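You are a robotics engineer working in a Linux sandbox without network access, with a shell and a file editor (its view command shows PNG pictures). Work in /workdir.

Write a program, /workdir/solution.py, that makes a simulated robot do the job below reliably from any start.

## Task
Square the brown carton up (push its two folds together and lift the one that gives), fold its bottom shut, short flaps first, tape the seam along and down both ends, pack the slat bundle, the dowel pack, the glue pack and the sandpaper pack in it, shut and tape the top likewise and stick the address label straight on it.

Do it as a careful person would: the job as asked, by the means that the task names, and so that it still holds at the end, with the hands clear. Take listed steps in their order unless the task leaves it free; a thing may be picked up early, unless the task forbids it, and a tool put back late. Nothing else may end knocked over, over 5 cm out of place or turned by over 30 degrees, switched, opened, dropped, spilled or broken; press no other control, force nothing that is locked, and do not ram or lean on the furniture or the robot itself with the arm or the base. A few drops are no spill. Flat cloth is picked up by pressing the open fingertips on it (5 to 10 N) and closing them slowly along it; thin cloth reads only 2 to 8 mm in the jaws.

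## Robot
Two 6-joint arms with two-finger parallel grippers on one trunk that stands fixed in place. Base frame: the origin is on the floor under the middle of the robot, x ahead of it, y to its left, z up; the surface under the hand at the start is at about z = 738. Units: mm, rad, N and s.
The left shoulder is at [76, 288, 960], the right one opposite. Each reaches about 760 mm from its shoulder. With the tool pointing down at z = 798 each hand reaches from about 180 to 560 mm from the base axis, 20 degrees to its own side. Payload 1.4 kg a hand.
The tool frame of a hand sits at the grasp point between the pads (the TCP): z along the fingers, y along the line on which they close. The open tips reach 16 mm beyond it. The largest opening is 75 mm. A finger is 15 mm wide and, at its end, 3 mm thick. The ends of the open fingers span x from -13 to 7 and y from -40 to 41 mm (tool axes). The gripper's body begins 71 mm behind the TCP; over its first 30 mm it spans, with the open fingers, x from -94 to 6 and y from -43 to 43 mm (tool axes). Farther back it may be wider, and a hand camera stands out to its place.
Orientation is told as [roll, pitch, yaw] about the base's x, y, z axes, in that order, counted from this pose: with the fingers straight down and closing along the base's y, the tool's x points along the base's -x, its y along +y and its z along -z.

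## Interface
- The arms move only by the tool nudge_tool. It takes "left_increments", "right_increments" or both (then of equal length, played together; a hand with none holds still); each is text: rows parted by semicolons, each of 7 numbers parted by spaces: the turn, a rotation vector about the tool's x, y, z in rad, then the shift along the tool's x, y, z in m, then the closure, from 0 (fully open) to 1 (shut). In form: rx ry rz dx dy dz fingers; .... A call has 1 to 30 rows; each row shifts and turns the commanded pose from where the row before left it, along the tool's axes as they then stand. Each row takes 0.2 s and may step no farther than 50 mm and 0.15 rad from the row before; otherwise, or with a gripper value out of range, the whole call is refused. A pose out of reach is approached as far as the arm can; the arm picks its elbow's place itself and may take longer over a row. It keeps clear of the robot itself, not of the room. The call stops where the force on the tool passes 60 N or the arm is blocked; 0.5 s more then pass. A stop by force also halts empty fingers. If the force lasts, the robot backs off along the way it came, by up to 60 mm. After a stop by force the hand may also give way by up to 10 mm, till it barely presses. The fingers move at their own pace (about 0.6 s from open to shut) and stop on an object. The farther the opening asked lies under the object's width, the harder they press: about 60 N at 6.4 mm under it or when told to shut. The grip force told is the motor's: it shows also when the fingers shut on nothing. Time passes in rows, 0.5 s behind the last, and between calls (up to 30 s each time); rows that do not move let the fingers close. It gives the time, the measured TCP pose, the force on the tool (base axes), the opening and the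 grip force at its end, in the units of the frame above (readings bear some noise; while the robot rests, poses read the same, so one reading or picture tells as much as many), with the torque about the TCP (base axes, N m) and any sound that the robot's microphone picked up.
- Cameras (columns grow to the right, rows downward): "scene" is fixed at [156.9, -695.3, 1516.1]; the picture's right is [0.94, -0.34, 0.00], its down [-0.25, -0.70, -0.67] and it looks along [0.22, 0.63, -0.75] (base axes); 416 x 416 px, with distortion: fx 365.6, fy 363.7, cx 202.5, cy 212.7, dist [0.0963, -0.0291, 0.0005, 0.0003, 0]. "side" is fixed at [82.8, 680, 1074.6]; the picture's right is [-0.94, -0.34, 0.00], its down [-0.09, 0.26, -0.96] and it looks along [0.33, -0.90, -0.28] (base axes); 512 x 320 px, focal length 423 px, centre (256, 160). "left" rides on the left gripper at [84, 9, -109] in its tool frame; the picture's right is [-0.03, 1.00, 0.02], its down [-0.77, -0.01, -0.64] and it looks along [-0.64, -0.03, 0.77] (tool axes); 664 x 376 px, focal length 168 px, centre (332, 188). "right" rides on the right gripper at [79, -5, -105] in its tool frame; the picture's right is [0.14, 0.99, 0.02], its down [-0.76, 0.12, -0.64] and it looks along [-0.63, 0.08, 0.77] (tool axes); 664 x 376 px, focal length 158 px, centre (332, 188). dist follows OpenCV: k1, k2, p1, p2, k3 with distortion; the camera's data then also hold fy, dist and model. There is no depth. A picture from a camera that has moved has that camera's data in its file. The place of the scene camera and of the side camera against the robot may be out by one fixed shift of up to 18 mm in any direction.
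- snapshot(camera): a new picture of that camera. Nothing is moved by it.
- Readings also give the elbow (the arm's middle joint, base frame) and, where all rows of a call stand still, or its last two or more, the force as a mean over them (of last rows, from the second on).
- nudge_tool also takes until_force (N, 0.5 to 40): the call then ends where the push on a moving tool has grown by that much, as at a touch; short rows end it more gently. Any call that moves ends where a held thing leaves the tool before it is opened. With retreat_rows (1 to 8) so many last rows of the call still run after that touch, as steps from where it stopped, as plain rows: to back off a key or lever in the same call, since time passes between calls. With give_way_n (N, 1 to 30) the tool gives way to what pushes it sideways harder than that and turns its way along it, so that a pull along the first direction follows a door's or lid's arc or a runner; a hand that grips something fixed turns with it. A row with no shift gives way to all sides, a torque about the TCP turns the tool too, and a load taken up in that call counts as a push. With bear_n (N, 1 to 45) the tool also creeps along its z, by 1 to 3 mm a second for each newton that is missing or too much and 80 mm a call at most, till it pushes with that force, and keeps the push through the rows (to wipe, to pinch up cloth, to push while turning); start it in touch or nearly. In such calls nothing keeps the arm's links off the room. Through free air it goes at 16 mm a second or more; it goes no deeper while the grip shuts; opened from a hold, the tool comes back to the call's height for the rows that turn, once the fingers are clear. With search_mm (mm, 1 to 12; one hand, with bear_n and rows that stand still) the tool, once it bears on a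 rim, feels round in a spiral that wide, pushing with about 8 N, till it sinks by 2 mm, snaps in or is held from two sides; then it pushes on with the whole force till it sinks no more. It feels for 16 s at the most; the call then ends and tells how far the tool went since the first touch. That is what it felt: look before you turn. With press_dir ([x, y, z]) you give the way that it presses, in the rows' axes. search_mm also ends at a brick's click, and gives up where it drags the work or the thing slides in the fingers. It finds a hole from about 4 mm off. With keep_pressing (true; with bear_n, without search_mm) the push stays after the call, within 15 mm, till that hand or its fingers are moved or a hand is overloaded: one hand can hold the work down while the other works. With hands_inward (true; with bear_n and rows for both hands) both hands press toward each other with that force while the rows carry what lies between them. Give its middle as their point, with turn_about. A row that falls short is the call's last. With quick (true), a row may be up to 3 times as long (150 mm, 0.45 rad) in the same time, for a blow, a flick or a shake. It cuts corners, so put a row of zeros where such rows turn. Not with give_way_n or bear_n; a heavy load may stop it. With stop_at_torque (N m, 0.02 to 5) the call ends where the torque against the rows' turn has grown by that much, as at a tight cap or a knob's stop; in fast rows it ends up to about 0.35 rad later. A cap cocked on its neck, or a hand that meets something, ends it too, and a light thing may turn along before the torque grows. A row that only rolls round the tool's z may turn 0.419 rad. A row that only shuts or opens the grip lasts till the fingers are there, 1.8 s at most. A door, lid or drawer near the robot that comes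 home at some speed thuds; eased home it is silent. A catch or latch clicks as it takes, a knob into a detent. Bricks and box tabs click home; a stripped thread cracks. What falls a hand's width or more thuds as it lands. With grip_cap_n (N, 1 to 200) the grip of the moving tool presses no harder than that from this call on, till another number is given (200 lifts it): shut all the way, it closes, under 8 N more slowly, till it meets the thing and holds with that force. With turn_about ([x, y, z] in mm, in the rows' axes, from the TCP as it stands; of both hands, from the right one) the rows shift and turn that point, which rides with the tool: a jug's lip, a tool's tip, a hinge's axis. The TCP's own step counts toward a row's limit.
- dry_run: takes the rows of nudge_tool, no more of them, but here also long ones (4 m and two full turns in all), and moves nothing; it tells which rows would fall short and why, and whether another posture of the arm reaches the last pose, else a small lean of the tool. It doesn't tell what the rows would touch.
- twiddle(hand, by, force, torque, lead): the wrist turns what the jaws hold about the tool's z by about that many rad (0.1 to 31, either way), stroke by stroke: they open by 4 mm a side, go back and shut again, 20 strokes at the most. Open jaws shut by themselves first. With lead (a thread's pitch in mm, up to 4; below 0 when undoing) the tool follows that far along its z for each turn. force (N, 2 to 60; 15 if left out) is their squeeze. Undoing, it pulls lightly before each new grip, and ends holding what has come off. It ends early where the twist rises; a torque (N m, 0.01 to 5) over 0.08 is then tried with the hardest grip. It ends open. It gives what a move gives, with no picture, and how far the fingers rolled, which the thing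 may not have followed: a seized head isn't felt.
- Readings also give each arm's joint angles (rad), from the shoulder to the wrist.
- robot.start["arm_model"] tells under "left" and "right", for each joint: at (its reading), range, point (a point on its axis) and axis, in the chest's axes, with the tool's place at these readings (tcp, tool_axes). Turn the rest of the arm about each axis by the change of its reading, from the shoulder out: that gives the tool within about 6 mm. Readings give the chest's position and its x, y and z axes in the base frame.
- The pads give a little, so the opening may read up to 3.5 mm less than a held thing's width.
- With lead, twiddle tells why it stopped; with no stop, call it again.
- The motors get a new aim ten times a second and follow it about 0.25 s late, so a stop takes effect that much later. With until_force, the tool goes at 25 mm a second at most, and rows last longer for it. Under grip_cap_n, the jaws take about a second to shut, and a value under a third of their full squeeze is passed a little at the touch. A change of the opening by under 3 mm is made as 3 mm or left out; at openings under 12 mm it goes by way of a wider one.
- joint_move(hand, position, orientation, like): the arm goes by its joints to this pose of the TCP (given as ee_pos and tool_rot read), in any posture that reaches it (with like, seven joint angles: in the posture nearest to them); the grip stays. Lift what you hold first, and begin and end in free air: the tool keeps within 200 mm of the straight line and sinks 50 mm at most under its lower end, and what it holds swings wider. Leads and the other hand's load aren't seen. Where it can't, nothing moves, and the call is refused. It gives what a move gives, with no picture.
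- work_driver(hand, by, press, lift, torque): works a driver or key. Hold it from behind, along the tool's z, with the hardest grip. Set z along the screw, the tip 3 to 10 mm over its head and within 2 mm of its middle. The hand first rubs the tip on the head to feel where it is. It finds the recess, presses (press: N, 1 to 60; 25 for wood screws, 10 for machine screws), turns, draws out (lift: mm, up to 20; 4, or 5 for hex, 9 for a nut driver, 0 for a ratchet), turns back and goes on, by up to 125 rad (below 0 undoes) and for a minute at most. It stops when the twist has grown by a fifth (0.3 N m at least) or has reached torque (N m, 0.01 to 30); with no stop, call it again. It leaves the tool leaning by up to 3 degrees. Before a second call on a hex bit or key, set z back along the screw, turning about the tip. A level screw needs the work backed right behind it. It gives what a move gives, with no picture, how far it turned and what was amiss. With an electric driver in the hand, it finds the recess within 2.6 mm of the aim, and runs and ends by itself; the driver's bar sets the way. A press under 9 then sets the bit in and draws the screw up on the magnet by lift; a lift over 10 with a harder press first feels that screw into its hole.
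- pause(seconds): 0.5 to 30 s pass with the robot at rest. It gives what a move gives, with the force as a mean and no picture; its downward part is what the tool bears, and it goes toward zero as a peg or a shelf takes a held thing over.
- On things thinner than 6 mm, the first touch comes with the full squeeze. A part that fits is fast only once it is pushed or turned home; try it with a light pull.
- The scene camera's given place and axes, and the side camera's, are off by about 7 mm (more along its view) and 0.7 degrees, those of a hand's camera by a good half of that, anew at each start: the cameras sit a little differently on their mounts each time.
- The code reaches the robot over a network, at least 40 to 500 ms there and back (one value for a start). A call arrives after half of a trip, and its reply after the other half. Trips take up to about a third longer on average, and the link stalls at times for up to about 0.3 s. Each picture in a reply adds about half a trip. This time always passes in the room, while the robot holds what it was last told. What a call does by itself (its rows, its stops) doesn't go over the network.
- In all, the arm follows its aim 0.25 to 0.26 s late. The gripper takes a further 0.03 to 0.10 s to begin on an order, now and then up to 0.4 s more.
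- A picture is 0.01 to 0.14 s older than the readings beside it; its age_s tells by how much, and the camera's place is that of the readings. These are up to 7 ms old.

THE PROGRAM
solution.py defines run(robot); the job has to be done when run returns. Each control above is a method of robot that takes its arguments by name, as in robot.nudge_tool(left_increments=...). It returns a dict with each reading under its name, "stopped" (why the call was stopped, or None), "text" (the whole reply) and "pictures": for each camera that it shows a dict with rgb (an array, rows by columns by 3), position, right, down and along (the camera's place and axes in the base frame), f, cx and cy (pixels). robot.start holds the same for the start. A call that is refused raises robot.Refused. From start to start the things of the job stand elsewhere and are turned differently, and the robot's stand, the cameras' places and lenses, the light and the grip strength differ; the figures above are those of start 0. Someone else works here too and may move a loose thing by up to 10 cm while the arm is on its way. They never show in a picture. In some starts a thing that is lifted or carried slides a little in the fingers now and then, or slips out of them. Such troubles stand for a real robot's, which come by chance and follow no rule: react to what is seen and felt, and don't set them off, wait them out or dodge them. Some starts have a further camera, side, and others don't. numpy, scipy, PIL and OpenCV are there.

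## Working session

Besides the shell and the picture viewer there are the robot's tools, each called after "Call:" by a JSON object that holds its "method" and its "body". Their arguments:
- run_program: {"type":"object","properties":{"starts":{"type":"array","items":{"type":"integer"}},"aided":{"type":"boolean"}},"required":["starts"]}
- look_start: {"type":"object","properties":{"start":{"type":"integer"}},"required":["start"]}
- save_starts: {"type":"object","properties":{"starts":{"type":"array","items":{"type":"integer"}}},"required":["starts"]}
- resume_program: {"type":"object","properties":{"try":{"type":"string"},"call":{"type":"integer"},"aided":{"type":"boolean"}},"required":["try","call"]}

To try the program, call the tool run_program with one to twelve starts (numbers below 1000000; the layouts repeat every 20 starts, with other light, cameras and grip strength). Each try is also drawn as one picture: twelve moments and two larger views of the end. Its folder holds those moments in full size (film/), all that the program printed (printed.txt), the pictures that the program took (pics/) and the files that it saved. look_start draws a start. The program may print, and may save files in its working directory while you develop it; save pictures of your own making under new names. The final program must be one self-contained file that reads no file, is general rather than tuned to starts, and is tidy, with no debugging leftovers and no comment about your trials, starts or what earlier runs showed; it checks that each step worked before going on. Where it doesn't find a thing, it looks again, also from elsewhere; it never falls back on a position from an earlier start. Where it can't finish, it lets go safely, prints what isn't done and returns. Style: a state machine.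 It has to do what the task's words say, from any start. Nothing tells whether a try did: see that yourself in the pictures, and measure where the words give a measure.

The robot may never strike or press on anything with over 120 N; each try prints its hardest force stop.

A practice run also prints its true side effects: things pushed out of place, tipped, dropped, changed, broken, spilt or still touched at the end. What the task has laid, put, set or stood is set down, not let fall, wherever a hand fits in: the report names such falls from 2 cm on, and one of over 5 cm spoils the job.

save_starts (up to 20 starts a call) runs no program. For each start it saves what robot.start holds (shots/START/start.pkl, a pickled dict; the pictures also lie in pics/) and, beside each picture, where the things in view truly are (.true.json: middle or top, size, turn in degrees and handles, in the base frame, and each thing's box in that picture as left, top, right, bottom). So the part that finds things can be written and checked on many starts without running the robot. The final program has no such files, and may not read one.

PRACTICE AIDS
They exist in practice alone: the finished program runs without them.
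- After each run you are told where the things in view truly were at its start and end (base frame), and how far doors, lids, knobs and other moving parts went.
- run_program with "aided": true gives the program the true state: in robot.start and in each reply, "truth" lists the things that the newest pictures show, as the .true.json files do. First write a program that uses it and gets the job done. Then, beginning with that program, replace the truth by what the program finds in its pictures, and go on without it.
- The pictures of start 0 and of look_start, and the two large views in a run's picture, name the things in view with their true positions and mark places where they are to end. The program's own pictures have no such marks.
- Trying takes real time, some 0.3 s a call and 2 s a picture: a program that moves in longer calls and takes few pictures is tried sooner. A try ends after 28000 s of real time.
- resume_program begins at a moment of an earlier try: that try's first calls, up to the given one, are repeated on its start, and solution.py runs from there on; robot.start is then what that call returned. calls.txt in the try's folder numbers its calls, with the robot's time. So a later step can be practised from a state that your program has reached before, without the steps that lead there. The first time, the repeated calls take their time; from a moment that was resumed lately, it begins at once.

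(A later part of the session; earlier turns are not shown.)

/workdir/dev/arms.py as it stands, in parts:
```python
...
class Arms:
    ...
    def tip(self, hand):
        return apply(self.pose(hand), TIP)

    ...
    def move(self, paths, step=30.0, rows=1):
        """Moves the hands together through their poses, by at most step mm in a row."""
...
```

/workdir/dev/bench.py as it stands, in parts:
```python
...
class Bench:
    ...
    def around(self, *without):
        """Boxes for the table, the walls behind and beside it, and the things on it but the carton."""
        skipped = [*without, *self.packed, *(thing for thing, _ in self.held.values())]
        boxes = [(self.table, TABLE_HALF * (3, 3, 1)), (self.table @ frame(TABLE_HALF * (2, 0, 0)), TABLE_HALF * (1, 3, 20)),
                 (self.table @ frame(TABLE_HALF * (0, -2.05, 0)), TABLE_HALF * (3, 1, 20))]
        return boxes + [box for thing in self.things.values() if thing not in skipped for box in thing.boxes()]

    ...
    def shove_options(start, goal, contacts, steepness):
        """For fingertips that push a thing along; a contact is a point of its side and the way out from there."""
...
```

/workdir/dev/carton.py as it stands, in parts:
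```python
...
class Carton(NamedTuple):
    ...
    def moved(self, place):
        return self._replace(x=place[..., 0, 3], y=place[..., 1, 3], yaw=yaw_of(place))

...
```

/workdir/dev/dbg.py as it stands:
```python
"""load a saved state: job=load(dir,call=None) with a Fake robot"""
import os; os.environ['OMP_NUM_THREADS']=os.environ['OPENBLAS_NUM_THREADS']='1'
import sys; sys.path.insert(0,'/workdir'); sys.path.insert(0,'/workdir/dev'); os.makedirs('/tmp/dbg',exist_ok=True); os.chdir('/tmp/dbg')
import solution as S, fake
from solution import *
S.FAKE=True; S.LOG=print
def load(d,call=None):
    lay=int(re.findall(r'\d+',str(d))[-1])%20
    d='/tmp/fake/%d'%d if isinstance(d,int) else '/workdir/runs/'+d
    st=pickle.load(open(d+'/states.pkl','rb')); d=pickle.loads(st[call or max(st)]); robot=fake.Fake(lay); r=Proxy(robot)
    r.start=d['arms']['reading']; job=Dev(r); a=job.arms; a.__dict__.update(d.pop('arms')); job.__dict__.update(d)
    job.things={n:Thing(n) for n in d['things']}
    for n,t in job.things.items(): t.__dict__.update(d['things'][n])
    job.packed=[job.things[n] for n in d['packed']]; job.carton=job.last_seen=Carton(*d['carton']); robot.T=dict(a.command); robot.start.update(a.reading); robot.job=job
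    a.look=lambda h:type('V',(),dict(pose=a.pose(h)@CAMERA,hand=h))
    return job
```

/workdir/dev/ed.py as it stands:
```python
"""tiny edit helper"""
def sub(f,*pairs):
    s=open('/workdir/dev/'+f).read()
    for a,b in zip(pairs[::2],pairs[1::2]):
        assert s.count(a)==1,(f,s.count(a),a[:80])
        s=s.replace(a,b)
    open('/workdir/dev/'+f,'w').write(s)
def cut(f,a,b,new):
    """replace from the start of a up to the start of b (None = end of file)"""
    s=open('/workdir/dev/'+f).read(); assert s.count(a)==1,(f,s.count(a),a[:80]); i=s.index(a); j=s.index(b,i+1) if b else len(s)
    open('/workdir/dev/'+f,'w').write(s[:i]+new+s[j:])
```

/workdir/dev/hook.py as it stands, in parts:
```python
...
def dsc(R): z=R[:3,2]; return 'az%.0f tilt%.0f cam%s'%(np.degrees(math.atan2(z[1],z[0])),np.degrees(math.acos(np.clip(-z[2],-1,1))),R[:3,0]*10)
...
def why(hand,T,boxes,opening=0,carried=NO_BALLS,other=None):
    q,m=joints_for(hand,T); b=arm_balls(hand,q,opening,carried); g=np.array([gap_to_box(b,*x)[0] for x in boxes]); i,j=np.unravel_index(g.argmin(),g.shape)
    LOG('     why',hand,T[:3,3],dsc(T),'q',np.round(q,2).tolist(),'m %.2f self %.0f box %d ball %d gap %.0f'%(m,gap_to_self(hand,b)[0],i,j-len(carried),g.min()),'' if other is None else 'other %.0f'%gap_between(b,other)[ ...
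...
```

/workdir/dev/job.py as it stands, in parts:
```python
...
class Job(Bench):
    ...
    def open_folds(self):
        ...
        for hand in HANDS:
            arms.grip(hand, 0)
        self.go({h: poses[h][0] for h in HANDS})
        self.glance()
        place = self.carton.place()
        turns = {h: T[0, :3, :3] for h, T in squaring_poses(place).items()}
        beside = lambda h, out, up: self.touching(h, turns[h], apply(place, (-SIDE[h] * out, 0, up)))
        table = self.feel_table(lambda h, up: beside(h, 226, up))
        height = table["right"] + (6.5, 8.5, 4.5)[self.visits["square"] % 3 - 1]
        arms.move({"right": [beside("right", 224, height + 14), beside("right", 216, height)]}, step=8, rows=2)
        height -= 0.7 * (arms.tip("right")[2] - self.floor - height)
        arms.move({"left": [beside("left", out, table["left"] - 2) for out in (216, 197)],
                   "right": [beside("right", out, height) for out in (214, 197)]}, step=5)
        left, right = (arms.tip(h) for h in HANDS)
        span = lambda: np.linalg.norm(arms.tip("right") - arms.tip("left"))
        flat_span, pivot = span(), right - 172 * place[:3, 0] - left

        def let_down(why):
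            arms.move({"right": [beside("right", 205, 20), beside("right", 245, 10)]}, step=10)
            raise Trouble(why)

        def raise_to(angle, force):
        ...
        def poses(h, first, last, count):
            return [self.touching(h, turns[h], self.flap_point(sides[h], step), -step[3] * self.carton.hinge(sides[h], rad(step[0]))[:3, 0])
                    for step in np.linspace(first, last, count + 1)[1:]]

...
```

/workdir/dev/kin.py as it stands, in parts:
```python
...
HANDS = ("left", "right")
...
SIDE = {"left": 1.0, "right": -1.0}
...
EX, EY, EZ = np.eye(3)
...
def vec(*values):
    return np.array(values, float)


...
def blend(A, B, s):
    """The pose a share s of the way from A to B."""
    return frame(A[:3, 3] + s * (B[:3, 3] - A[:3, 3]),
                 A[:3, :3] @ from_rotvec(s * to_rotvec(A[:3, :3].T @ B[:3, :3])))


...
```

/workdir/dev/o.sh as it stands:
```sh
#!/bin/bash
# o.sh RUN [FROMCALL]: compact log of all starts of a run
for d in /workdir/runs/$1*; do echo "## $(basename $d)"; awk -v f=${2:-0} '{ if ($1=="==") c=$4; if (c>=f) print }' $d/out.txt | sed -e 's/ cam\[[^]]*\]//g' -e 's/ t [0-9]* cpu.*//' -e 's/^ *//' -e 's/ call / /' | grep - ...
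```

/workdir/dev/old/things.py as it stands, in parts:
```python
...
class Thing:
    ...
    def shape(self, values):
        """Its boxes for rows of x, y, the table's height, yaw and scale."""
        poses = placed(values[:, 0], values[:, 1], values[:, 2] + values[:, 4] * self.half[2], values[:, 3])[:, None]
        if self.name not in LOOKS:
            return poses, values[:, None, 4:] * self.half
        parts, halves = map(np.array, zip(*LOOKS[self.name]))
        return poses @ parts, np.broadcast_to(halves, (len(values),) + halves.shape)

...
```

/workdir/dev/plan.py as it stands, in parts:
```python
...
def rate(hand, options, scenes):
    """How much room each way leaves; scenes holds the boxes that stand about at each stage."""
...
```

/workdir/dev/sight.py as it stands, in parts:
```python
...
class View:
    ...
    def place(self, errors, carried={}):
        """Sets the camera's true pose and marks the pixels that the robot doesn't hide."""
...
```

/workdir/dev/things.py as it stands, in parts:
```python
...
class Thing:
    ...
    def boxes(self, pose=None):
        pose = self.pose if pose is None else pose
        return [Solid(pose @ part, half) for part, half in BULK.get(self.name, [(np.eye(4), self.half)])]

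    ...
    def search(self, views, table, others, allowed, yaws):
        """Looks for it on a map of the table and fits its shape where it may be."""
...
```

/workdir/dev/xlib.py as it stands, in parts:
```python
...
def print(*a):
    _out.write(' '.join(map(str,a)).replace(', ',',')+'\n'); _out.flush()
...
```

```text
truly, parts that move: brown carton right bottom flap turns from 90 (shut) to 0 (open) degrees: -0 at the start, -0.9 to 148.1 on the way, 90 at the end; brown carton right wall turns from 90 (shut) to 0 (open) degrees: 2 at the start, 2 to 135 on the way, 88.9 at the end; brown carton back bottom flap turns from 90 (shut) to 0 (open) degrees: 0 at the start, -20.3 to 90.3 on the way, 90.3 at the end; brown carton back wall turns from 90 (shut) to 0 (open) degrees: 178 at the start, 45 to 178 on the way, 91.1 at the end; brown carton back top flap turns from 90 (shut) to 0 (open) degrees: 0 at the start, -0.3 to 0.7 on the way, 0.6 at the end; brown carton front bottom flap turns from 90 (shut) to 0 (open) degrees: 0 at the start, -1.6 to 90.3 on the way, 90.3 at the end; brown carton left bottom flap turns from 90 (shut) to 0 (open) degrees: 0 at the start, 0 to 132.2 on the way, 90 at the end; brown carton left wall turns from 90 (shut) to 0 (open) degrees: 2 at the start, 2 to 135 on the way, 88.9 at the end
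clear space: the slat bundle has moved
square: the right fingers have slipped off the fold
fold short: the carton has moved
tape: the move ended early: stopped in row 4 (right hand): the held thing left the tool; the commanded pose is now the measured one
tape: the move ended early: stopped in row 9 (right hand): the held thing left the tool; the commanded pose is now the measured one
tip over: the carton has slipped out
tip over: there is no room to turn the carton over
tip over: there is no room to turn the carton over

start 49: the program ran to its end; ended at 451 s after 236 calls; force stops 0; side effects: the hand isn't clear of carton; picture: runs/064_start49/film.png
truly, at the start (base frame, mm): brown carton middle [412.0, -93.0, 738.0], turned -84.0 degrees; slat bundle middle [380.0, 155.0, 748.0], turned 173.0 degrees; brown carton inside top [367.0, -98.0, 825.0], turned -84.0 degrees; dowel pack middle [625.0, -21.0, 754.0], turned -53.0 degrees; glue pack middle [542.0, 182.0, 755.0], turned -47.0 degrees; sandpaper pack middle [424.0, 291.0, 750.0], turned -135.0 degrees; address label middle [603.0, -431.0, 812.0], turned -123.0 degrees; brown carton back bottom flap middle [337.0, -273.0, 748.0], turned to 0.0 degrees (shut 90.0, open 0.0); brown carton front bottom flap middle [319.0, -104.0, 738.0], turned to 0.0 degrees (shut 90.0, open 0.0); brown carton left bottom flap middle [319.0, -69.0, 745.0], turned to 0.0 degrees (shut 90.0, open 0.0); brown carton back wall middle [431.0, -262.0, 748.0], turned to 178.0 degrees (shut 90.0, open 0.0); brown carton left wall middle [408.0, -59.0, 745.0], turned to 2.0 degrees (shut 90.0, open 0.0); brown carton back top flap middle [524.0, -252.0, 748.0], turned to 0.0 degrees (shut 90.0, open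 0.0); brown carton front top flap middle [505.0, -83.0, 738.0], turned to 0.0 degrees (shut 90.0, open 0.0); brown carton left top flap middle [497.0, -49.0, 745.0], turned to 0.0 degrees (shut 90.0, open 0.0); red tape gun middle [315.0, -515.0, 766.0], turned 58.0 degrees
truly, at the end (base frame, mm): brown carton middle [386.0, 79.0, 738.0], turned -89.0 degrees; slat bundle middle [401.0, 423.0, 748.0], turned -180.0 degrees; brown carton inside top [342.0, 78.0, 825.0], turned -89.0 degrees; dowel pack middle [255.0, -297.0, 754.0], turned -90.0 degrees; glue pack middle [559.0, 187.0, 755.0], turned -85.0 degrees; sandpaper pack middle [504.0, 304.0, 750.0], turned -89.0 degrees; address label middle [603.0, -431.0, 812.0], turned -123.0 degrees; brown carton left wall middle [386.0, 114.0, 745.0], turned to 2.0 degrees (shut 90.0, open 0.0); brown carton left top flap middle [476.0, 115.0, 745.0], turned to 0.2 degrees (shut 90.0, open 0.0); brown carton right wall middle [389.0, -126.0, 741.0], turned to 2.0 degrees (shut 90.0, open 0.0); brown carton left bottom flap middle [296.0, 113.0, 745.0], turned to 0.2 degrees (shut 90.0, open 0.0); brown carton right bottom flap middle [299.0, -127.0, 741.0], turned to -0.0 degrees (shut 90.0, open 0.0); brown carton front top flap middle [480.0, 80.0, 738.0], turned to 0.0 degrees (shut 90.0, open 0.0); brown carton front bottom flap middle [293.0, 78.0, 738.0], turned to 0.0 degrees (shut 90.0, open 0.0); brown carton back wall middle [388.0, -91.0, 748.0], turned to 178.0 degrees (shut 90.0, open 0.0); brown carton back bottom flap middle [295.0, -92.0, 748.0], turned to 0.3 degrees (shut 90.0, open 0.0)
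truly, parts that move: brown carton back bottom flap turns from 90 (shut) to 0 (open) degrees: 0 at the start, 0 to 0.3 on the way, 0.3 at the end; brown carton front bottom flap turns from 90 (shut) to 0 (open) degrees: 0 at the start, 0 to 0 on the way, 0 at the end; brown carton left bottom flap turns from 90 (shut) to 0 (open) degrees: 0 at the start, 0 to 0.2 on the way, 0.2 at the end; brown carton back wall turns from 90 (shut) to 0 (open) degrees: 178 at the start, 177.9 to 178 on the way, 178 at the end; brown carton left wall turns from 90 (shut) to 0 (open) degrees: 2 at the start, 2 to 2.1 on the way, 2 at the end; brown carton back top flap turns from 90 (shut) to 0 (open) degrees: 0 at the start, 0 to 0.2 on the way, 0.2 at the end; brown carton front top flap turns from 90 (shut) to 0 (open) degrees: 0 at the start, 0 to 0 on the way, 0 at the end; brown carton left top flap turns from 90 (shut) to 0 (open) degrees: 0 at the start, 0 to 0.2 on the way, 0.2 at the end
square: the right fingers have slipped off the fold
square: the right fingers have slipped off the fold
square: the right fingers have slipped off the fold

start 50: the program ran to its end; ended at 219 s after 96 calls; force stops 0; side effects: none; picture: runs/064_start50/film.png
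truly, at the start (base frame, mm): brown carton middle [406.0, -7.0, 736.0], turned -103.0 degrees; slat bundle middle [471.0, 188.0, 746.0], turned -24.0 degrees; brown carton inside top [362.0, 2.0, 822.0], turned -103.0 degrees; dowel pack middle [700.0, 215.0, 750.0], turned -110.0 degrees; glue pack middle [446.0, 395.0, 752.0], turned -4.0 degrees; sandpaper pack middle [502.0, 303.0, 746.0], turned -26.0 degrees; address label middle [609.0, -264.0, 809.0], turned -83.0 degrees; brown carton back bottom flap middle [276.0, -152.0, 746.0], turned to 0.0 degrees (shut 90.0, open 0.0); brown carton front bottom flap middle [314.0, 13.0, 736.0], turned to 0.0 degrees (shut 90.0, open 0.0); brown carton left bottom flap middle [326.0, 47.0, 743.0], turned to 0.0 degrees (shut 90.0, open 0.0); brown carton back wall middle [368.0, -173.0, 746.0], turned to 178.0 degrees (shut 90.0, open 0.0); brown carton left wall middle [413.0, 27.0, 743.0], turned to 2.0 degrees (shut 90.0, open 0.0); brown carton back top flap middle [460.0, -194.0, 746.0], turned to 0.0 degrees (shut 90.0, open 0.0); brown carton front top flap middle [497.0, -28.0, 736.0], turned to 0.0 degrees (shut 90.0, open 0.0); brown carton left top flap middle [501.0, 7.0, 743.0], turned to 0.0 degrees (shut 90.0, open 0.0); red tape gun middle [394.0, -423.0, 763.0], turned 23.0 degrees
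truly, at the end (base frame, mm): brown carton middle [406.0, -7.0, 736.0], turned -103.0 degrees; slat bundle middle [471.0, 188.0, 746.0], turned -24.0 degrees; brown carton inside top [362.0, 2.0, 822.0], turned -103.0 degrees; dowel pack middle [700.0, 215.0, 750.0], turned -110.0 degrees; glue pack middle [446.0, 395.0, 752.0], turned -4.0 degrees; sandpaper pack middle [502.0, 303.0, 746.0], turned -26.0 degrees; address label middle [609.0, -264.0, 809.0], turned -83.0 degrees; brown carton right bottom flap middle [273.0, -188.0, 739.0], turned to -0.0 degrees (shut 90.0, open 0.0); brown carton back bottom flap middle [276.0, -152.0, 746.0], turned to 0.0 degrees (shut 90.0, open 0.0); brown carton right wall middle [360.0, -208.0, 739.0], turned to 2.0 degrees (shut 90.0, open 0.0); brown carton back wall middle [368.0, -173.0, 746.0], turned to 178.0 degrees (shut 90.0, open 0.0); red tape gun middle [394.0, -423.0, 763.0], turned 23.0 degrees; brown carton back top flap middle [460.0, -194.0, 746.0], turned to 0.0 degrees (shut 90.0, open 0.0); brown carton left bottom flap middle [326.0, 47.0, 743.0], turned to 0.0 degrees (shut 90.0, open 0.0); brown carton front bottom flap middle [314.0, 13.0, 736.0], turned to 0.0 degrees (shut 90.0, open 0.0); brown carton left wall middle [413.0, 27.0, 743.0], turned to 2.0 degrees (shut 90.0, open 0.0)
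truly, parts that move: brown carton back bottom flap turns from 90 (shut) to 0 (open) degrees: 0 at the start, 0 to 0 on the way, 0 at the end; brown carton front bottom flap turns from 90 (shut) to 0 (open) degrees: 0 at the start, 0 to 0 on the way, 0 at the end; brown carton left bottom flap turns from 90 (shut) to 0 (open) degrees: 0 at the start, 0 to 0 on the way, 0 at the end; brown carton back wall turns from 90 (shut) to 0 (open) degrees: 178 at the start, 178 to 178 on the way, 178 at the end; brown carton left wall turns from 90 (shut) to 0 (open) degrees: 2 at the start, 2 to 2 on the way, 2 at the end; brown carton back top flap turns from 90 (shut) to 0 (open) degrees: 0 at the start, 0 to 0 on the way, 0 at the end; brown carton front top flap turns from 90 (shut) to 0 (open) degrees: 0 at the start, 0 to 0 on the way, 0 at the end; brown carton left top flap turns from 90 (shut) to 0 (open) degrees: 0 at the start, 0 to 0 on the way, 0 at the end
survey: the flat carton isn't found
survey: the flat carton isn't found
survey: the flat carton isn't found

start 52: the program ran to its end; ended at 271 s after 129 calls; force stops 0; side effects: dowel pack is still touched; picture: runs/064_start52/film.png
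truly, at the start (base frame, mm): brown carton middle [439.0, -19.0, 733.0], turned -77.0 degrees; slat bundle middle [536.0, 250.0, 743.0], turned 13.0 degrees; brown carton inside top [395.0, -29.0, 819.0], turned -77.0 degrees; dowel pack middle [442.0, 365.0, 747.0], turned 151.0 degrees; glue pack middle [664.0, 61.0, 748.0], turned -7.0 degrees; sandpaper pack middle [597.0, 364.0, 743.0], turned -3.0 degrees; address label middle [686.0, -184.0, 806.0], turned -77.0 degrees; brown carton front bottom flap middle [347.0, -40.0, 733.0], turned to 0.0 degrees (shut 90.0, open 0.0); brown carton left bottom flap middle [343.0, -5.0, 740.0], turned to 0.0 degrees (shut 90.0, open 0.0); brown carton back bottom flap middle [385.0, -206.0, 742.0], turned to 0.0 degrees (shut 90.0, open 0.0); brown carton left wall middle [431.0, 15.0, 740.0], turned to 2.0 degrees (shut 90.0, open 0.0); brown carton right bottom flap middle [397.0, -239.0, 736.0], turned to -0.0 degrees (shut 90.0, open 0.0); brown carton back wall middle [477.0, -185.0, 742.0], turned to 178.0 degrees (shut 90.0, open 0.0); brown carton right wall middle [485.0, -220.0, 736.0], turned to 2.0 degrees (shut 90.0, open 0.0); brown carton left top flap middle [518.0, 35.0, 740.0], turned to 0.0 degrees (shut 90.0, open 0.0); brown carton front top flap middle [530.0, 2.0, 733.0], turned to 0.0 degrees (shut 90.0, open 0.0)
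truly, at the end (base frame, mm): brown carton middle [396.0, 125.0, 733.0], turned -91.0 degrees; slat bundle middle [376.0, 445.0, 743.0], turned 30.0 degrees; brown carton inside top [351.0, 125.0, 819.0], turned -91.0 degrees; dowel pack middle [443.0, 363.0, 747.0], turned 152.0 degrees; glue pack middle [524.0, 273.0, 748.0], turned 1.0 degrees; sandpaper pack middle [550.0, 395.0, 743.0], turned -60.0 degrees; address label middle [686.0, -184.0, 806.0], turned -77.0 degrees; brown carton left wall middle [396.0, 160.0, 740.0], turned to 2.0 degrees (shut 90.0, open 0.0); brown carton right wall middle [393.0, -81.0, 736.0], turned to 2.0 degrees (shut 90.0, open 0.0); brown carton left bottom flap middle [306.0, 161.0, 739.0], turned to 0.1 degrees (shut 90.0, open 0.0); brown carton right bottom flap middle [303.0, -79.0, 736.0], turned to 0.1 degrees (shut 90.0, open 0.0); brown carton left top flap middle [486.0, 159.0, 739.0], turned to 0.1 degrees (shut 90.0, open 0.0); brown carton right top flap middle [483.0, -82.0, 736.0], turned to 0.1 degrees (shut 90.0, open 0.0); brown carton back wall middle [393.0, -45.0, 742.0], turned to 178.0 degrees (shut 90.0, open 0.0); brown carton front bottom flap middle [302.0, 126.0, 733.0], turned to -0.0 degrees (shut 90.0, open 0.0); brown carton back bottom flap middle [299.0, -44.0, 742.0], turned to 0.3 degrees (shut 90.0, open 0.0)
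truly, parts that move: brown carton front bottom flap turns from 90 (shut) to 0 (open) degrees: 0 at the start, 0 to 0 on the way, -0 at the end; brown carton left bottom flap turns from 90 (shut) to 0 (open) degrees: 0 at the start, 0 to 0.1 on the way, 0.1 at the end; brown carton back bottom flap turns from 90 (shut) to 0 (open) degrees: 0 at the start, 0 to 0.3 on the way, 0.3 at the end; brown carton left wall turns from 90 (shut) to 0 (open) degrees: 2 at the start, 2 to 2 on the way, 2 at the end; brown carton right bottom flap turns from 90 (shut) to 0 (open) degrees: -0 at the start, -0 to 0.1 on the way, 0.1 at the end; brown carton back wall turns from 90 (shut) to 0 (open) degrees: 178 at the start, 178 to 178 on the way, 178 at the end; brown carton right wall turns from 90 (shut) to 0 (open) degrees: 2 at the start, 2 to 2 on the way, 2 at the end; brown carton left top flap turns from 90 (shut) to 0 (open) degrees: 0 at the start, 0 to 0.1 on the way, 0.1 at the end
square: the left fingers have slipped off the fold
square: the right fingers have slipped off the fold
square: the fingers have come down on something

start 54: the program ran to its end; ended at 232 s after 117 calls; force stops 0; side effects: address is still touched; picture: runs/064_start54/film.png
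truly, at the start (base frame, mm): brown carton middle [249.0, -142.0, 735.0], turned -121.0 degrees; slat bundle middle [428.0, 175.0, 745.0], turned 142.0 degrees; brown carton inside top [211.0, -120.0, 822.0], turned -121.0 degrees; dowel pack middle [444.0, -17.0, 749.0], turned -74.0 degrees; glue pack middle [581.0, -81.0, 750.0], turned -62.0 degrees; sandpaper pack middle [413.0, -267.0, 745.0], turned -138.0 degrees; address label middle [254.0, -546.0, 809.0], turned -121.0 degrees; brown carton back top flap middle [244.0, -336.0, 745.0], turned to 0.0 degrees (shut 90.0, open 0.0); brown carton front top flap middle [330.0, -190.0, 735.0], turned to 0.0 degrees (shut 90.0, open 0.0); brown carton left top flap middle [345.0, -158.0, 742.0], turned to 0.0 degrees (shut 90.0, open 0.0); brown carton back wall middle [163.0, -289.0, 745.0], turned to 178.0 degrees (shut 90.0, open 0.0); brown carton left wall middle [267.0, -112.0, 742.0], turned to 2.0 degrees (shut 90.0, open 0.0); brown carton back bottom flap middle [82.0, -241.0, 745.0], turned to 0.0 degrees (shut 90.0, open 0.0); brown carton front bottom flap middle [168.0, -95.0, 735.0], turned to 0.0 degrees (shut 90.0, open 0.0); carton leaflet middle [605.0, -393.0, 866.0], turned -121.0 degrees; brown carton left bottom flap middle [190.0, -66.0, 742.0], turned to 0.0 degrees (shut 90.0, open 0.0)
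truly, at the end (base frame, mm): brown carton middle [249.0, -142.0, 735.0], turned -121.0 degrees; slat bundle middle [546.0, 247.0, 745.0], turned 120.0 degrees; brown carton inside top [211.0, -120.0, 822.0], turned -121.0 degrees; dowel pack middle [425.0, 371.0, 749.0], turned -30.0 degrees; glue pack middle [475.0, -217.0, 750.0], turned -59.0 degrees; sandpaper pack middle [377.0, -424.0, 745.0], turned -120.0 degrees; address label middle [255.0, -546.0, 809.0], turned -121.0 degrees; brown carton left top flap middle [345.0, -158.0, 742.0], turned to 0.0 degrees (shut 90.0, open 0.0); label feeder middle [277.0, -559.0, 771.0], turned -121.0 degrees; brown carton front top flap middle [330.0, -190.0, 735.0], turned to 0.0 degrees (shut 90.0, open 0.0); brown carton back top flap middle [244.0, -336.0, 745.0], turned to 0.0 degrees (shut 90.0, open 0.0); brown carton left wall middle [267.0, -112.0, 742.0], turned to 2.0 degrees (shut 90.0, open 0.0); red tape gun middle [36.0, -530.0, 763.0], turned -53.0 degrees; brown carton back wall middle [163.0, -289.0, 745.0], turned to 178.0 degrees (shut 90.0, open 0.0); brown carton left bottom flap middle [190.0, -66.0, 742.0], turned to 0.0 degrees (shut 90.0, open 0.0); brown carton front bottom flap middle [168.0, -95.0, 735.0], turned to 0.0 degrees (shut 90.0, open 0.0)
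truly, parts that move: brown carton back top flap turns from 90 (shut) to 0 (open) degrees: 0 at the start, 0 to 0 on the way, 0 at the end; brown carton front top flap turns from 90 (shut) to 0 (open) degrees: 0 at the start, 0 to 0 on the way, 0 at the end; brown carton left top flap turns from 90 (shut) to 0 (open) degrees: 0 at the start, 0 to 0 on the way, 0 at the end; brown carton back wall turns from 90 (shut) to 0 (open) degrees: 178 at the start, 178 to 178 on the way, 178 at the end; brown carton left wall turns from 90 (shut) to 0 (open) degrees: 2 at the start, 2 to 2 on the way, 2 at the end; brown carton back bottom flap turns from 90 (shut) to 0 (open) degrees: 0 at the start, 0 to 0 on the way, 0 at the end; brown carton front bottom flap turns from 90 (shut) to 0 (open) degrees: 0 at the start, 0 to 0 on the way, 0 at the end; brown carton left bottom flap turns from 90 (shut) to 0 (open) degrees: 0 at the start, 0 to 0 on the way, 0 at the end
lay out: the fingers have come down on something
lay out: the fingers have come down on something
lay out: the fingers have come down on something

start 56: the program ran to its end; ended at 1351 s after 671 calls; force stops 0; side effects: carton front top is still touched; picture: runs/064_start56/film.png
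truly, at the start (base frame, mm): brown carton middle [458.0, 64.0, 751.0], turned -84.0 degrees; slat bundle middle [666.0, 217.0, 761.0], turned 110.0 degrees; brown carton inside top [413.0, 60.0, 838.0], turned -84.0 degrees; dowel pack middle [344.0, 250.0, 764.0], turned -29.0 degrees; glue pack middle [313.0, 464.0, 765.0], turned 139.0 degrees; sandpaper pack middle [551.0, 298.0, 761.0], turned 119.0 degrees; address label middle [631.0, -311.0, 824.0], turned -101.0 degrees; brown carton back bottom flap middle [381.0, -114.0, 761.0], turned to 0.0 degrees (shut 90.0, open 0.0); brown carton front bottom flap middle [364.0, 55.0, 751.0], turned to 0.0 degrees (shut 90.0, open 0.0); brown carton left bottom flap middle [365.0, 90.0, 758.0], turned to 0.0 degrees (shut 90.0, open 0.0); brown carton left wall middle [454.0, 99.0, 758.0], turned to 2.0 degrees (shut 90.0, open 0.0); brown carton back wall middle [474.0, -105.0, 761.0], turned to 178.0 degrees (shut 90.0, open 0.0); brown carton left top flap middle [544.0, 108.0, 758.0], turned to 0.0 degrees (shut 90.0, open 0.0); brown carton front top flap middle [551.0, 73.0, 751.0], turned to 0.0 degrees (shut 90.0, open 0.0); brown carton back top flap middle [568.0, -96.0, 761.0], turned to 0.0 degrees (shut 90.0, open 0.0); red tape gun middle [417.0, -335.0, 778.0], turned -16.0 degrees
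truly, at the end (base frame, mm): brown carton middle [319.0, -71.0, 767.0], turned 108.0 degrees; slat bundle middle [500.0, 475.0, 761.0], turned -90.0 degrees; brown carton inside top [386.0, -49.0, 835.0], turned 108.0 degrees; dowel pack middle [402.0, 496.0, 764.0], turned -30.0 degrees; glue pack middle [313.0, 464.0, 765.0], turned 139.0 degrees; sandpaper pack middle [551.0, 298.0, 761.0], turned 119.0 degrees; address label middle [631.0, -311.0, 824.0], turned -101.0 degrees; brown carton back top flap middle [289.0, -83.0, 963.0], turned to -1.3 degrees (shut 90.0, open 0.0); brown carton left top flap middle [303.0, -205.0, 879.0], turned to 0.6 degrees (shut 90.0, open 0.0); brown carton right top flap middle [228.0, 25.0, 878.0], turned to 1.4 degrees (shut 90.0, open 0.0); brown carton back wall middle [373.0, -55.0, 932.0], turned to 89.5 degrees (shut 90.0, open 0.0); brown carton left wall middle [384.0, -179.0, 849.0], turned to 90.5 degrees (shut 90.0, open 0.0); brown carton right wall middle [308.0, 53.0, 849.0], turned to 90.5 degrees (shut 90.0, open 0.0); brown carton left bottom flap middle [413.0, -124.0, 835.0], turned to 90.0 degrees (shut 90.0, open 0.0); brown carton back bottom flap middle [405.0, -45.0, 874.0], turned to 90.2 degrees (shut 90.0, open 0.0); brown carton right bottom flap middle [364.0, 25.0, 834.0], turned to 90.0 degrees (shut 90.0, open 0.0)
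truly, parts that move: brown carton back bottom flap turns from 90 (shut) to 0 (open) degrees: 0 at the start, -22.3 to 90.3 on the way, 90.2 at the end; brown carton front bottom flap turns from 90 (shut) to 0 (open) degrees: 0 at the start, -1.3 to 90.3 on the way, 90.2 at the end; brown carton left bottom flap turns from 90 (shut) to 0 (open) degrees: 0 at the start, -0.4 to 150 on the way, 90 at the end; brown carton left wall turns from 90 (shut) to 0 (open) degrees: 2 at the start, 2 to 135 on the way, 90.5 at the end; brown carton back wall turns from 90 (shut) to 0 (open) degrees: 178 at the start, 45 to 178 on the way, 89.5 at the end; brown carton left top flap turns from 90 (shut) to 0 (open) degrees: 0 at the start, -1.3 to 6.9 on the way, 0.6 at the end; brown carton front top flap turns from 90 (shut) to 0 (open) degrees: 0 at the start, -0.7 to 8.8 on the way, 1.2 at the end; brown carton back top flap turns from 90 (shut) to 0 (open) degrees: 0 at the start, -1.3 to 2.6 on the way, -1.3 at the end
survey: the slat bundle isn't found
square: the right fingers have slipped off the fold
tip over: the carton has slipped out
tip over: the carton has slipped out
tip over: the carton has slipped out

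start 59: the program ran to its end; ended at 1663 s after 801 calls; force stops 0; side effects: tape gun is still touched; picture: runs/064_start59/film.png
truly, at the start (base frame, mm): brown carton middle [434.0, 152.0, 744.0], turned -98.0 degrees; slat bundle middle [285.0, 339.0, 754.0], turned -148.0 degrees; brown carton inside top [390.0, 158.0, 830.0], turned -98.0 degrees; dowel pack middle [636.0, 142.0, 757.0], turned 73.0 degrees; glue pack middle [547.0, 465.0, 758.0], turned -42.0 degrees; sandpaper pack middle [363.0, 555.0, 754.0], turned 48.0 degrees; address label middle [639.0, -67.0, 817.0], turned -91.0 degrees; brown carton left bottom flap middle [350.0, 199.0, 751.0], turned to 0.0 degrees (shut 90.0, open 0.0); brown carton front bottom flap middle [341.0, 165.0, 744.0], turned to 0.0 degrees (shut 90.0, open 0.0); brown carton left wall middle [439.0, 187.0, 751.0], turned to 2.0 degrees (shut 90.0, open 0.0); red tape gun middle [572.0, -297.0, 771.0], turned 37.0 degrees; brown carton right bottom flap middle [317.0, -39.0, 747.0], turned to -0.0 degrees (shut 90.0, open 0.0); brown carton right wall middle [406.0, -51.0, 747.0], turned to 2.0 degrees (shut 90.0, open 0.0); brown carton left top flap middle [528.0, 174.0, 751.0], turned to 0.0 degrees (shut 90.0, open 0.0); brown carton back bottom flap middle [318.0, -3.0, 754.0], turned to 0.0 degrees (shut 90.0, open 0.0); brown carton back wall middle [411.0, -16.0, 754.0], turned to 178.0 degrees (shut 90.0, open 0.0)
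truly, at the end (base frame, mm): brown carton middle [446.0, 19.0, 794.0], turned -71.0 degrees; slat bundle middle [402.0, 6.0, 761.0], turned -71.0 degrees; brown carton inside top [364.0, -9.0, 750.0], turned -71.0 degrees; dowel pack middle [337.0, -1.0, 787.0], turned 104.0 degrees; glue pack middle [395.0, 28.0, 789.0], turned 108.0 degrees; sandpaper pack middle [336.0, 3.0, 760.0], turned 104.0 degrees; address label middle [639.0, -67.0, 817.0], turned -91.0 degrees; red tape gun middle [584.0, -415.0, 771.0], turned 70.0 degrees; brown carton left top flap middle [339.0, 65.0, 841.0], turned to 90.0 degrees (shut 90.0, open 0.0); brown carton left wall middle [324.0, 105.0, 794.0], turned to 89.6 degrees (shut 90.0, open 0.0); brown carton back top flap middle [323.0, -25.0, 845.0], turned to 90.2 degrees (shut 90.0, open 0.0); brown carton left bottom flap middle [338.0, 65.0, 747.0], turned to 89.7 degrees (shut 90.0, open 0.0); brown carton front top flap middle [405.0, 5.0, 845.0], turned to 90.2 degrees (shut 90.0, open 0.0); brown carton back wall middle [282.0, -39.0, 794.0], turned to 90.4 degrees (shut 90.0, open 0.0); brown carton back bottom flap middle [323.0, -25.0, 744.0], turned to 90.0 degrees (shut 90.0, open 0.0); brown carton front bottom flap middle [405.0, 5.0, 744.0], turned to 90.0 degrees (shut 90.0, open 0.0)
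truly, parts that move: brown carton left bottom flap turns from 90 (shut) to 0 (open) degrees: 0 at the start, 0 to 159.3 on the way, 89.7 at the end; brown carton front bottom flap turns from 90 (shut) to 0 (open) degrees: 0 at the start, -3.7 to 90.5 on the way, 90 at the end; brown carton left wall turns from 90 (shut) to 0 (open) degrees: 2 at the start, 2 to 135 on the way, 89.6 at the end; brown carton right bottom flap turns from 90 (shut) to 0 (open) degrees: -0 at the start, -1 to 158.4 on the way, 89.7 at the end; brown carton right wall turns from 90 (shut) to 0 (open) degrees: 2 at the start, 2 to 135 on the way, 89.6 at the end; brown carton left top flap turns from 90 (shut) to 0 (open) degrees: 0 at the start, -0.5 to 104.5 on the way, 90 at the end; brown carton back bottom flap turns from 90 (shut) to 0 (open) degrees: 0 at the start, -21.5 to 90.5 on the way, 90 at the end; brown carton back wall turns from 90 (shut) to 0 (open) degrees: 178 at the start, 45 to 178 on the way, 90.4 at the end
square: the right fingers have slipped off the fold
tape: the move ended early: stopped in row 12 (right hand): the held thing left the tool; the commanded pose is now the measured one
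tape: the right arm met something on its way
tape: the right arm met something on its way
```

```bash
cd /workdir/dev
for s in 42 43 44 45 47 48 49 52 56 59; do d=../runs/064_start$s; python3 - $d <<'E'
import sys,re,numpy as np
d=sys.argv[1]; O=open(d+'/out.txt').read().split('\n'); M={int(l.split()[0]):l for l in open(d+'/moves.txt')}
fe=[l for l in O if 'floor err' in l][0].split()[-1]
for i,l in enumerate(O):
    if l.startswith('== square'):
        g=[x for x in O[i:] if 'glance' in x][:1]
        if not g or not re.search(r' s[89]\d',g[0]): continue
        g=g[0]; c=int(g.split()[0]); x,y,yaw=map(float,re.findall(r'C\((\S+) (\S+) y(\S+)',g)[0]); a=np.radians(yaw)
        R=np.array([[np.cos(a),np.sin(a),0],[0,0,1]]); out=[]
        nx=[x for x in O[i+1:] if 'TROUBLE' in x or 'inspect' in x][0]; last=int(nx.split()[1]) if 'TROUBLE' in nx else c+10
        for k in range(c+2,min(c+10,last)):
            P={h:(R@(np.array(p.split(),float)-(x,y,0)),R@np.array(F.split(),float)) for h,p,e,F in re.findall(r'([lr]) \[(.*?)\] e\[(.*?)\] F\[(.*?)\]',M.get(k,''))}
            if k==c+4 and 'l' in P: out.append('L%d,%d'%tuple(np.round(P['l'][0])))
            if 'r' in P: out.append('%d,%d/%d'%(*np.round(P['r'][0]),round(P['r'][1][0])))
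        print(d[-2:],fe,'BAD' if 'TROUBLE' in nx else 'ok ',*out)
E
done
```

```text
42 0.1 ok  227,6/0 217,18/-1 L-206,0 204,7/2 204,6/4 203,25/6 201,28/9 194,35/11 189,39/16
43 1.0 ok  226,1/0 216,12/0 L-208,1 203,5/3 203,4/5 203,24/6 202,24/11 200,28/11 193,37/13
44 0.3 BAD 225,2/0 218,13/0 L-205,5 204,2/2 204,2/3 203,21/6 201,24/9 196,29/11 168,46/2
44 0.3 ok  227,2/2 217,12/0 L-209,1 202,7/2 203,7/3 202,28/8 197,30/7 192,34/9 181,41/12
45 0.9 ok  225,1/1 215,10/0 L-212,1 200,7/3 200,6/4 199,26/7 198,25/13 196,29/12 193,35/17
47 0.6 BAD 229,0/2 216,11/0 L-207,0 203,2/2 203,1/4 201,23/3 198,25/8 191,31/12 160,54/3
47 0.6 ok  227,0/3 216,11/0 L-208,0 203,5/2 202,3/3 201,25/5 201,25/9 199,28/12 197,33/18
48 -0.7 BAD 225,1/1 216,11/1 L-207,6 203,1/3 203,0/3 202,21/5 197,24/7 192,28/12 184,32/14
48 -0.7 ok  227,2/1 217,12/0 L-208,3 204,8/4 204,7/4 203,26/7 198,29/8 192,34/12 183,42/16
49 1.0 BAD 227,0/1 216,9/0 L-208,0 202,1/2 202,1/6 201,21/5 199,22/9 192,25/13 182,30/14
49 1.0 BAD 226,0/1 218,11/-1 L-208,0 203,2/2 204,1/4 203,19/6 200,23/9 193,27/12 173,38/7
49 1.0 BAD 227,0/0 218,8/0 L-207,1 203,0/1 203,-1/5 202,17/6 197,21/8 190,26/11 145,51/1
52 -0.9 BAD 227,2/1 217,11/0 L-198,12 199,4/1 188,10/1 173,71/5 168,96/6 160,122/12 109,146/5
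52 -0.9 BAD 226,2/2 216,13/0 L-200,11 199,8/1 188,14/-1 164,80/0
52 -0.9 BAD
56 0.3 BAD 228,-1/0 217,9/0 L-207,0 203,1/2 204,1/5 204,19/6 200,21/9 196,24/12 189,28/15
56 0.3 ok  226,0/0 217,11/0 L-208,0 203,6/3 203,5/3 203,23/5 200,24/9 194,29/12 189,34/16
59 0.3 BAD 223,0/2 216,9/1 L-210,-1 201,2/1 201,2/4 200,22/6 200,22/11 197,26/14 189,32/16
59 0.3 ok  225,0/1 216,10/1 L-210,0 202,4/2 202,4/3 201,22/8 201,23/12 197,27/12 188,36/15
```

```bash
cd /workdir/dev; cat > /tmp/e.py <<'E'
import sys; sys.path.insert(0,'/workdir/dev')
from ed import *
s=open('/workdir/dev/job.py').read()
a=s.index('        height = table["right"] + (6.5'); b=s.index('        left, right = (arms.tip(h) for h in HANDS)')
s=s[:a]+'''        wanted = np.clip(table["right"], -2, 3) + (6, 8, 4.5)[int(self.setbacks["square"]) % 3]
        height = wanted + 2
        for _ in range(3):
            arms.move({"left": [beside("left", out, table["left"] - 2) for out in (220, 214, 197)],
                       "right": [beside("right", out, height + up) for out, up in ((224, 14), (214, 0), (197, 0))]}, step=5)
            too_high = arms.tip("right")[2] - self.floor - wanted
            if -1.8 < too_high < 2.5:
                break
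            height -= too_high
'''+s[b:]
open('/workdir/dev/job.py','w').write(s)
E
python3 /tmp/e.py; grep -h '  found' ../runs/064*/out.txt | sed 's/ *found //; s/floor err//' | cut -c1-125; ./o.sh 064_start52 | grep -v -e == -e found| head -12 | cut -c1-120; ./o.sh 064_start54 | grep -v -e == -e found | head -9 | cut -c1-120
```

```text
tape 1/0.81 labe 2/1.21 sand 3/0.94 dowe 1/0.84 glue 2/0.83 slat 1/0.55  0.1
tape 4/0.85 labe 2/1.09 dowe 2/0.96 sand 2/0.82 glue 3/0.76 slat 2/0.67  1.0
tape 1/0.75 labe 3/1.13 sand 2/0.97 dowe 1/0.85 slat 1/0.63 glue 31/0.19  0.3
tape 1/0.77 labe 1/1.00 sand 4/0.90 dowe 3/0.87 slat 3/0.63 glue 2/0.37  0.9
tape 4/0.85 labe 5/1.14 sand 2/0.91 dowe 1/0.80 slat 1/0.48 glue 2/0.16  0.6
tape 2/0.76 labe 4/1.16 dowe 2/0.91 slat 2/0.79 sand 2/0.72 glue 2/0.70  -0.7
tape 2/0.88 labe 5/1.07 sand 2/0.99 dowe 2/0.67 slat 1/0.67 glue 1/0.57  1.0
tape 1/0.74 labe 1/1.07 dowe 3/1.01 sand 3/0.81 slat 3/0.63 glue 2/0.52  -0.9
tape 0/0.91 labe 1/1.17 sand 2/1.00 slat 0/0.90 dowe 2/0.89 glue 2/0.69  1.4
tape 3/0.76 labe 2/1.03 dowe 2/0.89 sand 3/0.80 glue 4/0.72 slat 3/0.16  0.3
tape 1/0.74 labe 1/1.00 sand 3/0.89 dowe 2/0.80 slat 3/0.79 glue 3/0.41  0.3
## 064_start52
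floor 730.6 C(456 -103 y-77 p90 s88|0 0 0 0) flat(380 0 y-90) work(380 -10 y-65)
44 plan push it along 29 l az0 tilt0 r az0 tilt0
58 inspect C(391 -3 y-91 p90 s88|0 -1 -2 0) q0.69
TROUBLE 97 square the left fingers have slipped off the fold 32 open_folds>raise_to>let_down
peek 98 axis 90 C(395 22 y-90 p90 s88|0 0 0 0)  [397 198 20] [389 -243 12]
104 inspect C(392 21 y-90 p90 s88|0 -1 -2 0) q0.68
TROUBLE 115 square the right fingers have slipped off the fold 32 open_folds>raise_to>let_down
peek 116 axis 90 C(394 39 y-91 p90 s88|0 0 0 0)  [393 223 11] [393 -220 12]
122 inspect C(392 39 y-91 p90 s88|0 -1 -3 -1) q0.66
TROUBLE 128 square the fingers have come down on something 32 open_folds>feel_table
peek 129 axis 90 C(394 40 y-91 p90 s88|0 0 0 0)  [394 264 13] [389 -187 2]
## 064_start54
floor 734.9 C(202 -219 y-120 p90 s88|0 0 0 0) flat(380 0 y-90) work(380 -10 y-65)
56 plan push it along 30 r az0 tilt30
67 see glue  2 True (474 -217 y121) d18 err [-1 0 0] fit 0.83/0.69
79 plan push it along 14 l az-72 tilt10 r az0 tilt0
TROUBLE 88 lay_out the fingers have come down on something 14 slide_carton>shove>feel_table
peek 89 axis 90 C(206 -216 y-120 p90 s88|0 0 0 0)  [416 -89 1] [192 -473 19]
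95 inspect C(204 -220 y-121 p90 s85|0 0 0 0) q0.72
95 plan push it along 14 l az-72 tilt10 r az0 tilt0
```

```bash
cd /workdir/dev; sed -n 3,22p body.py | cut -c1-170; cat > /tmp/g.py <<'E'
import sys; sys.path.insert(0,'/workdir/dev')
from top import *
s=load('064_start54',79); carton=s.carton; start=carton.place(); S.LOG=print
goal=blend(start,s.places['flat'],.6)
for ahead in (35,70,100,115):
    contacts={h: (vec(-SIDE[h] * 204, ahead, 0.5), -SIDE[h] * EX) for h in HANDS}
    for c in (contacts,{'right':contacts['right']}):
        o,st=s.shove_options(start,goal,c,.7); sc=[s.around()+carton.moved(T).boxes() for T in st]; r=rate('right',o['right'],sc); T=o['right'].poses[r.argmax(),1]
        print(ahead,len(c),'%.0f'%r.max(),dsc(T))
        if ahead==115 and len(c)==2: S.why('right',T,s.things['label'].boxes())
E
python3 /tmp/g.py
```

```text
# ---------------------------------------------------------------- the robot's shape
def _rod(a, b, r0, r1, n):
    return [[*(np.array(a) + (np.array(b) - a) * s), r0 + (r1 - r0) * s] for s in np.linspace(0, 1, n)]


# Balls (x, y, z, radius) in tool axes.
FINGER_BALLS = np.array([[-3, 0, 10, 6], [-5, 0, -4, 9], [-6, 0, -22, 12], [-28, 0, -24, 11], [-10, 0, -46, 17],
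                         [-38, 0, -48, 16], [-62, 0, -56, 13]], float)
HAND_BALLS = np.array([[x, y, -86, 22] for x in (-12, -44, -76) for y in (-22, 22)]
                      + _rod((-44, 0, -115), (-44, 0, -175), 34, 38, 3)
                      + _rod((5, 0, -135), (55, 0, -128), 12, 12, 3) + [[84, 0, -114, 24]], float)
NO_BALLS = np.zeros((0, 4))
TRUNK = [(frame((45, 0, 426)), vec(122, 442, 426)), (frame((-40, 0, 1300)), vec(45, 45, 450))]


class Solid(NamedTuple):
    """A box that not even the fingertips may touch."""
    pose: np.ndarray
    half: np.ndarray

35 2 -0 az95 tilt40 cam[-1 8 6]
35 1 -0 az-103 tilt30 cam[-3 8 -4]
70 2 5 az77 tilt30 cam[-8 -4 -4]
70 1 5 az77 tilt30 cam[-8 -4 -4]
100 2 8 az72 tilt20 cam[-9 -4 -2]
100 1 15 az-154 tilt30 cam[-2 -9 4]
115 2 14 az0 tilt0 cam[3 10 0]
     why right [190 -466 751] az0 tilt0 cam[3 10 0] q [-1.05, 0.35, 2.49, 0.3, 1.57, 0.78] m 0.56 self 8 box 0 ball 19 gap 3 
115 1 21 az-154 tilt30 cam[-0 -10 2]
```

```bash
cd /workdir/runs/064_start54; ls film | tail -4; ls pics | tail -3; python3 - <<'E'
import cv2,glob,numpy as np
f=cv2.imread('film.png'); print(f.shape)
h=f.shape[0]; cv2.imwrite('/workdir/pics/z.png',cv2.resize(f[int(h*.55):],None,fx=.75,fy=.75,interpolation=cv2.INTER_AREA))
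E
```

```text
08_180s.png
09_203s.png
10_217s.png
11_232s.png
137_right.png
142_scene.json
142_scene.png
(1000, 1280, 3)
```

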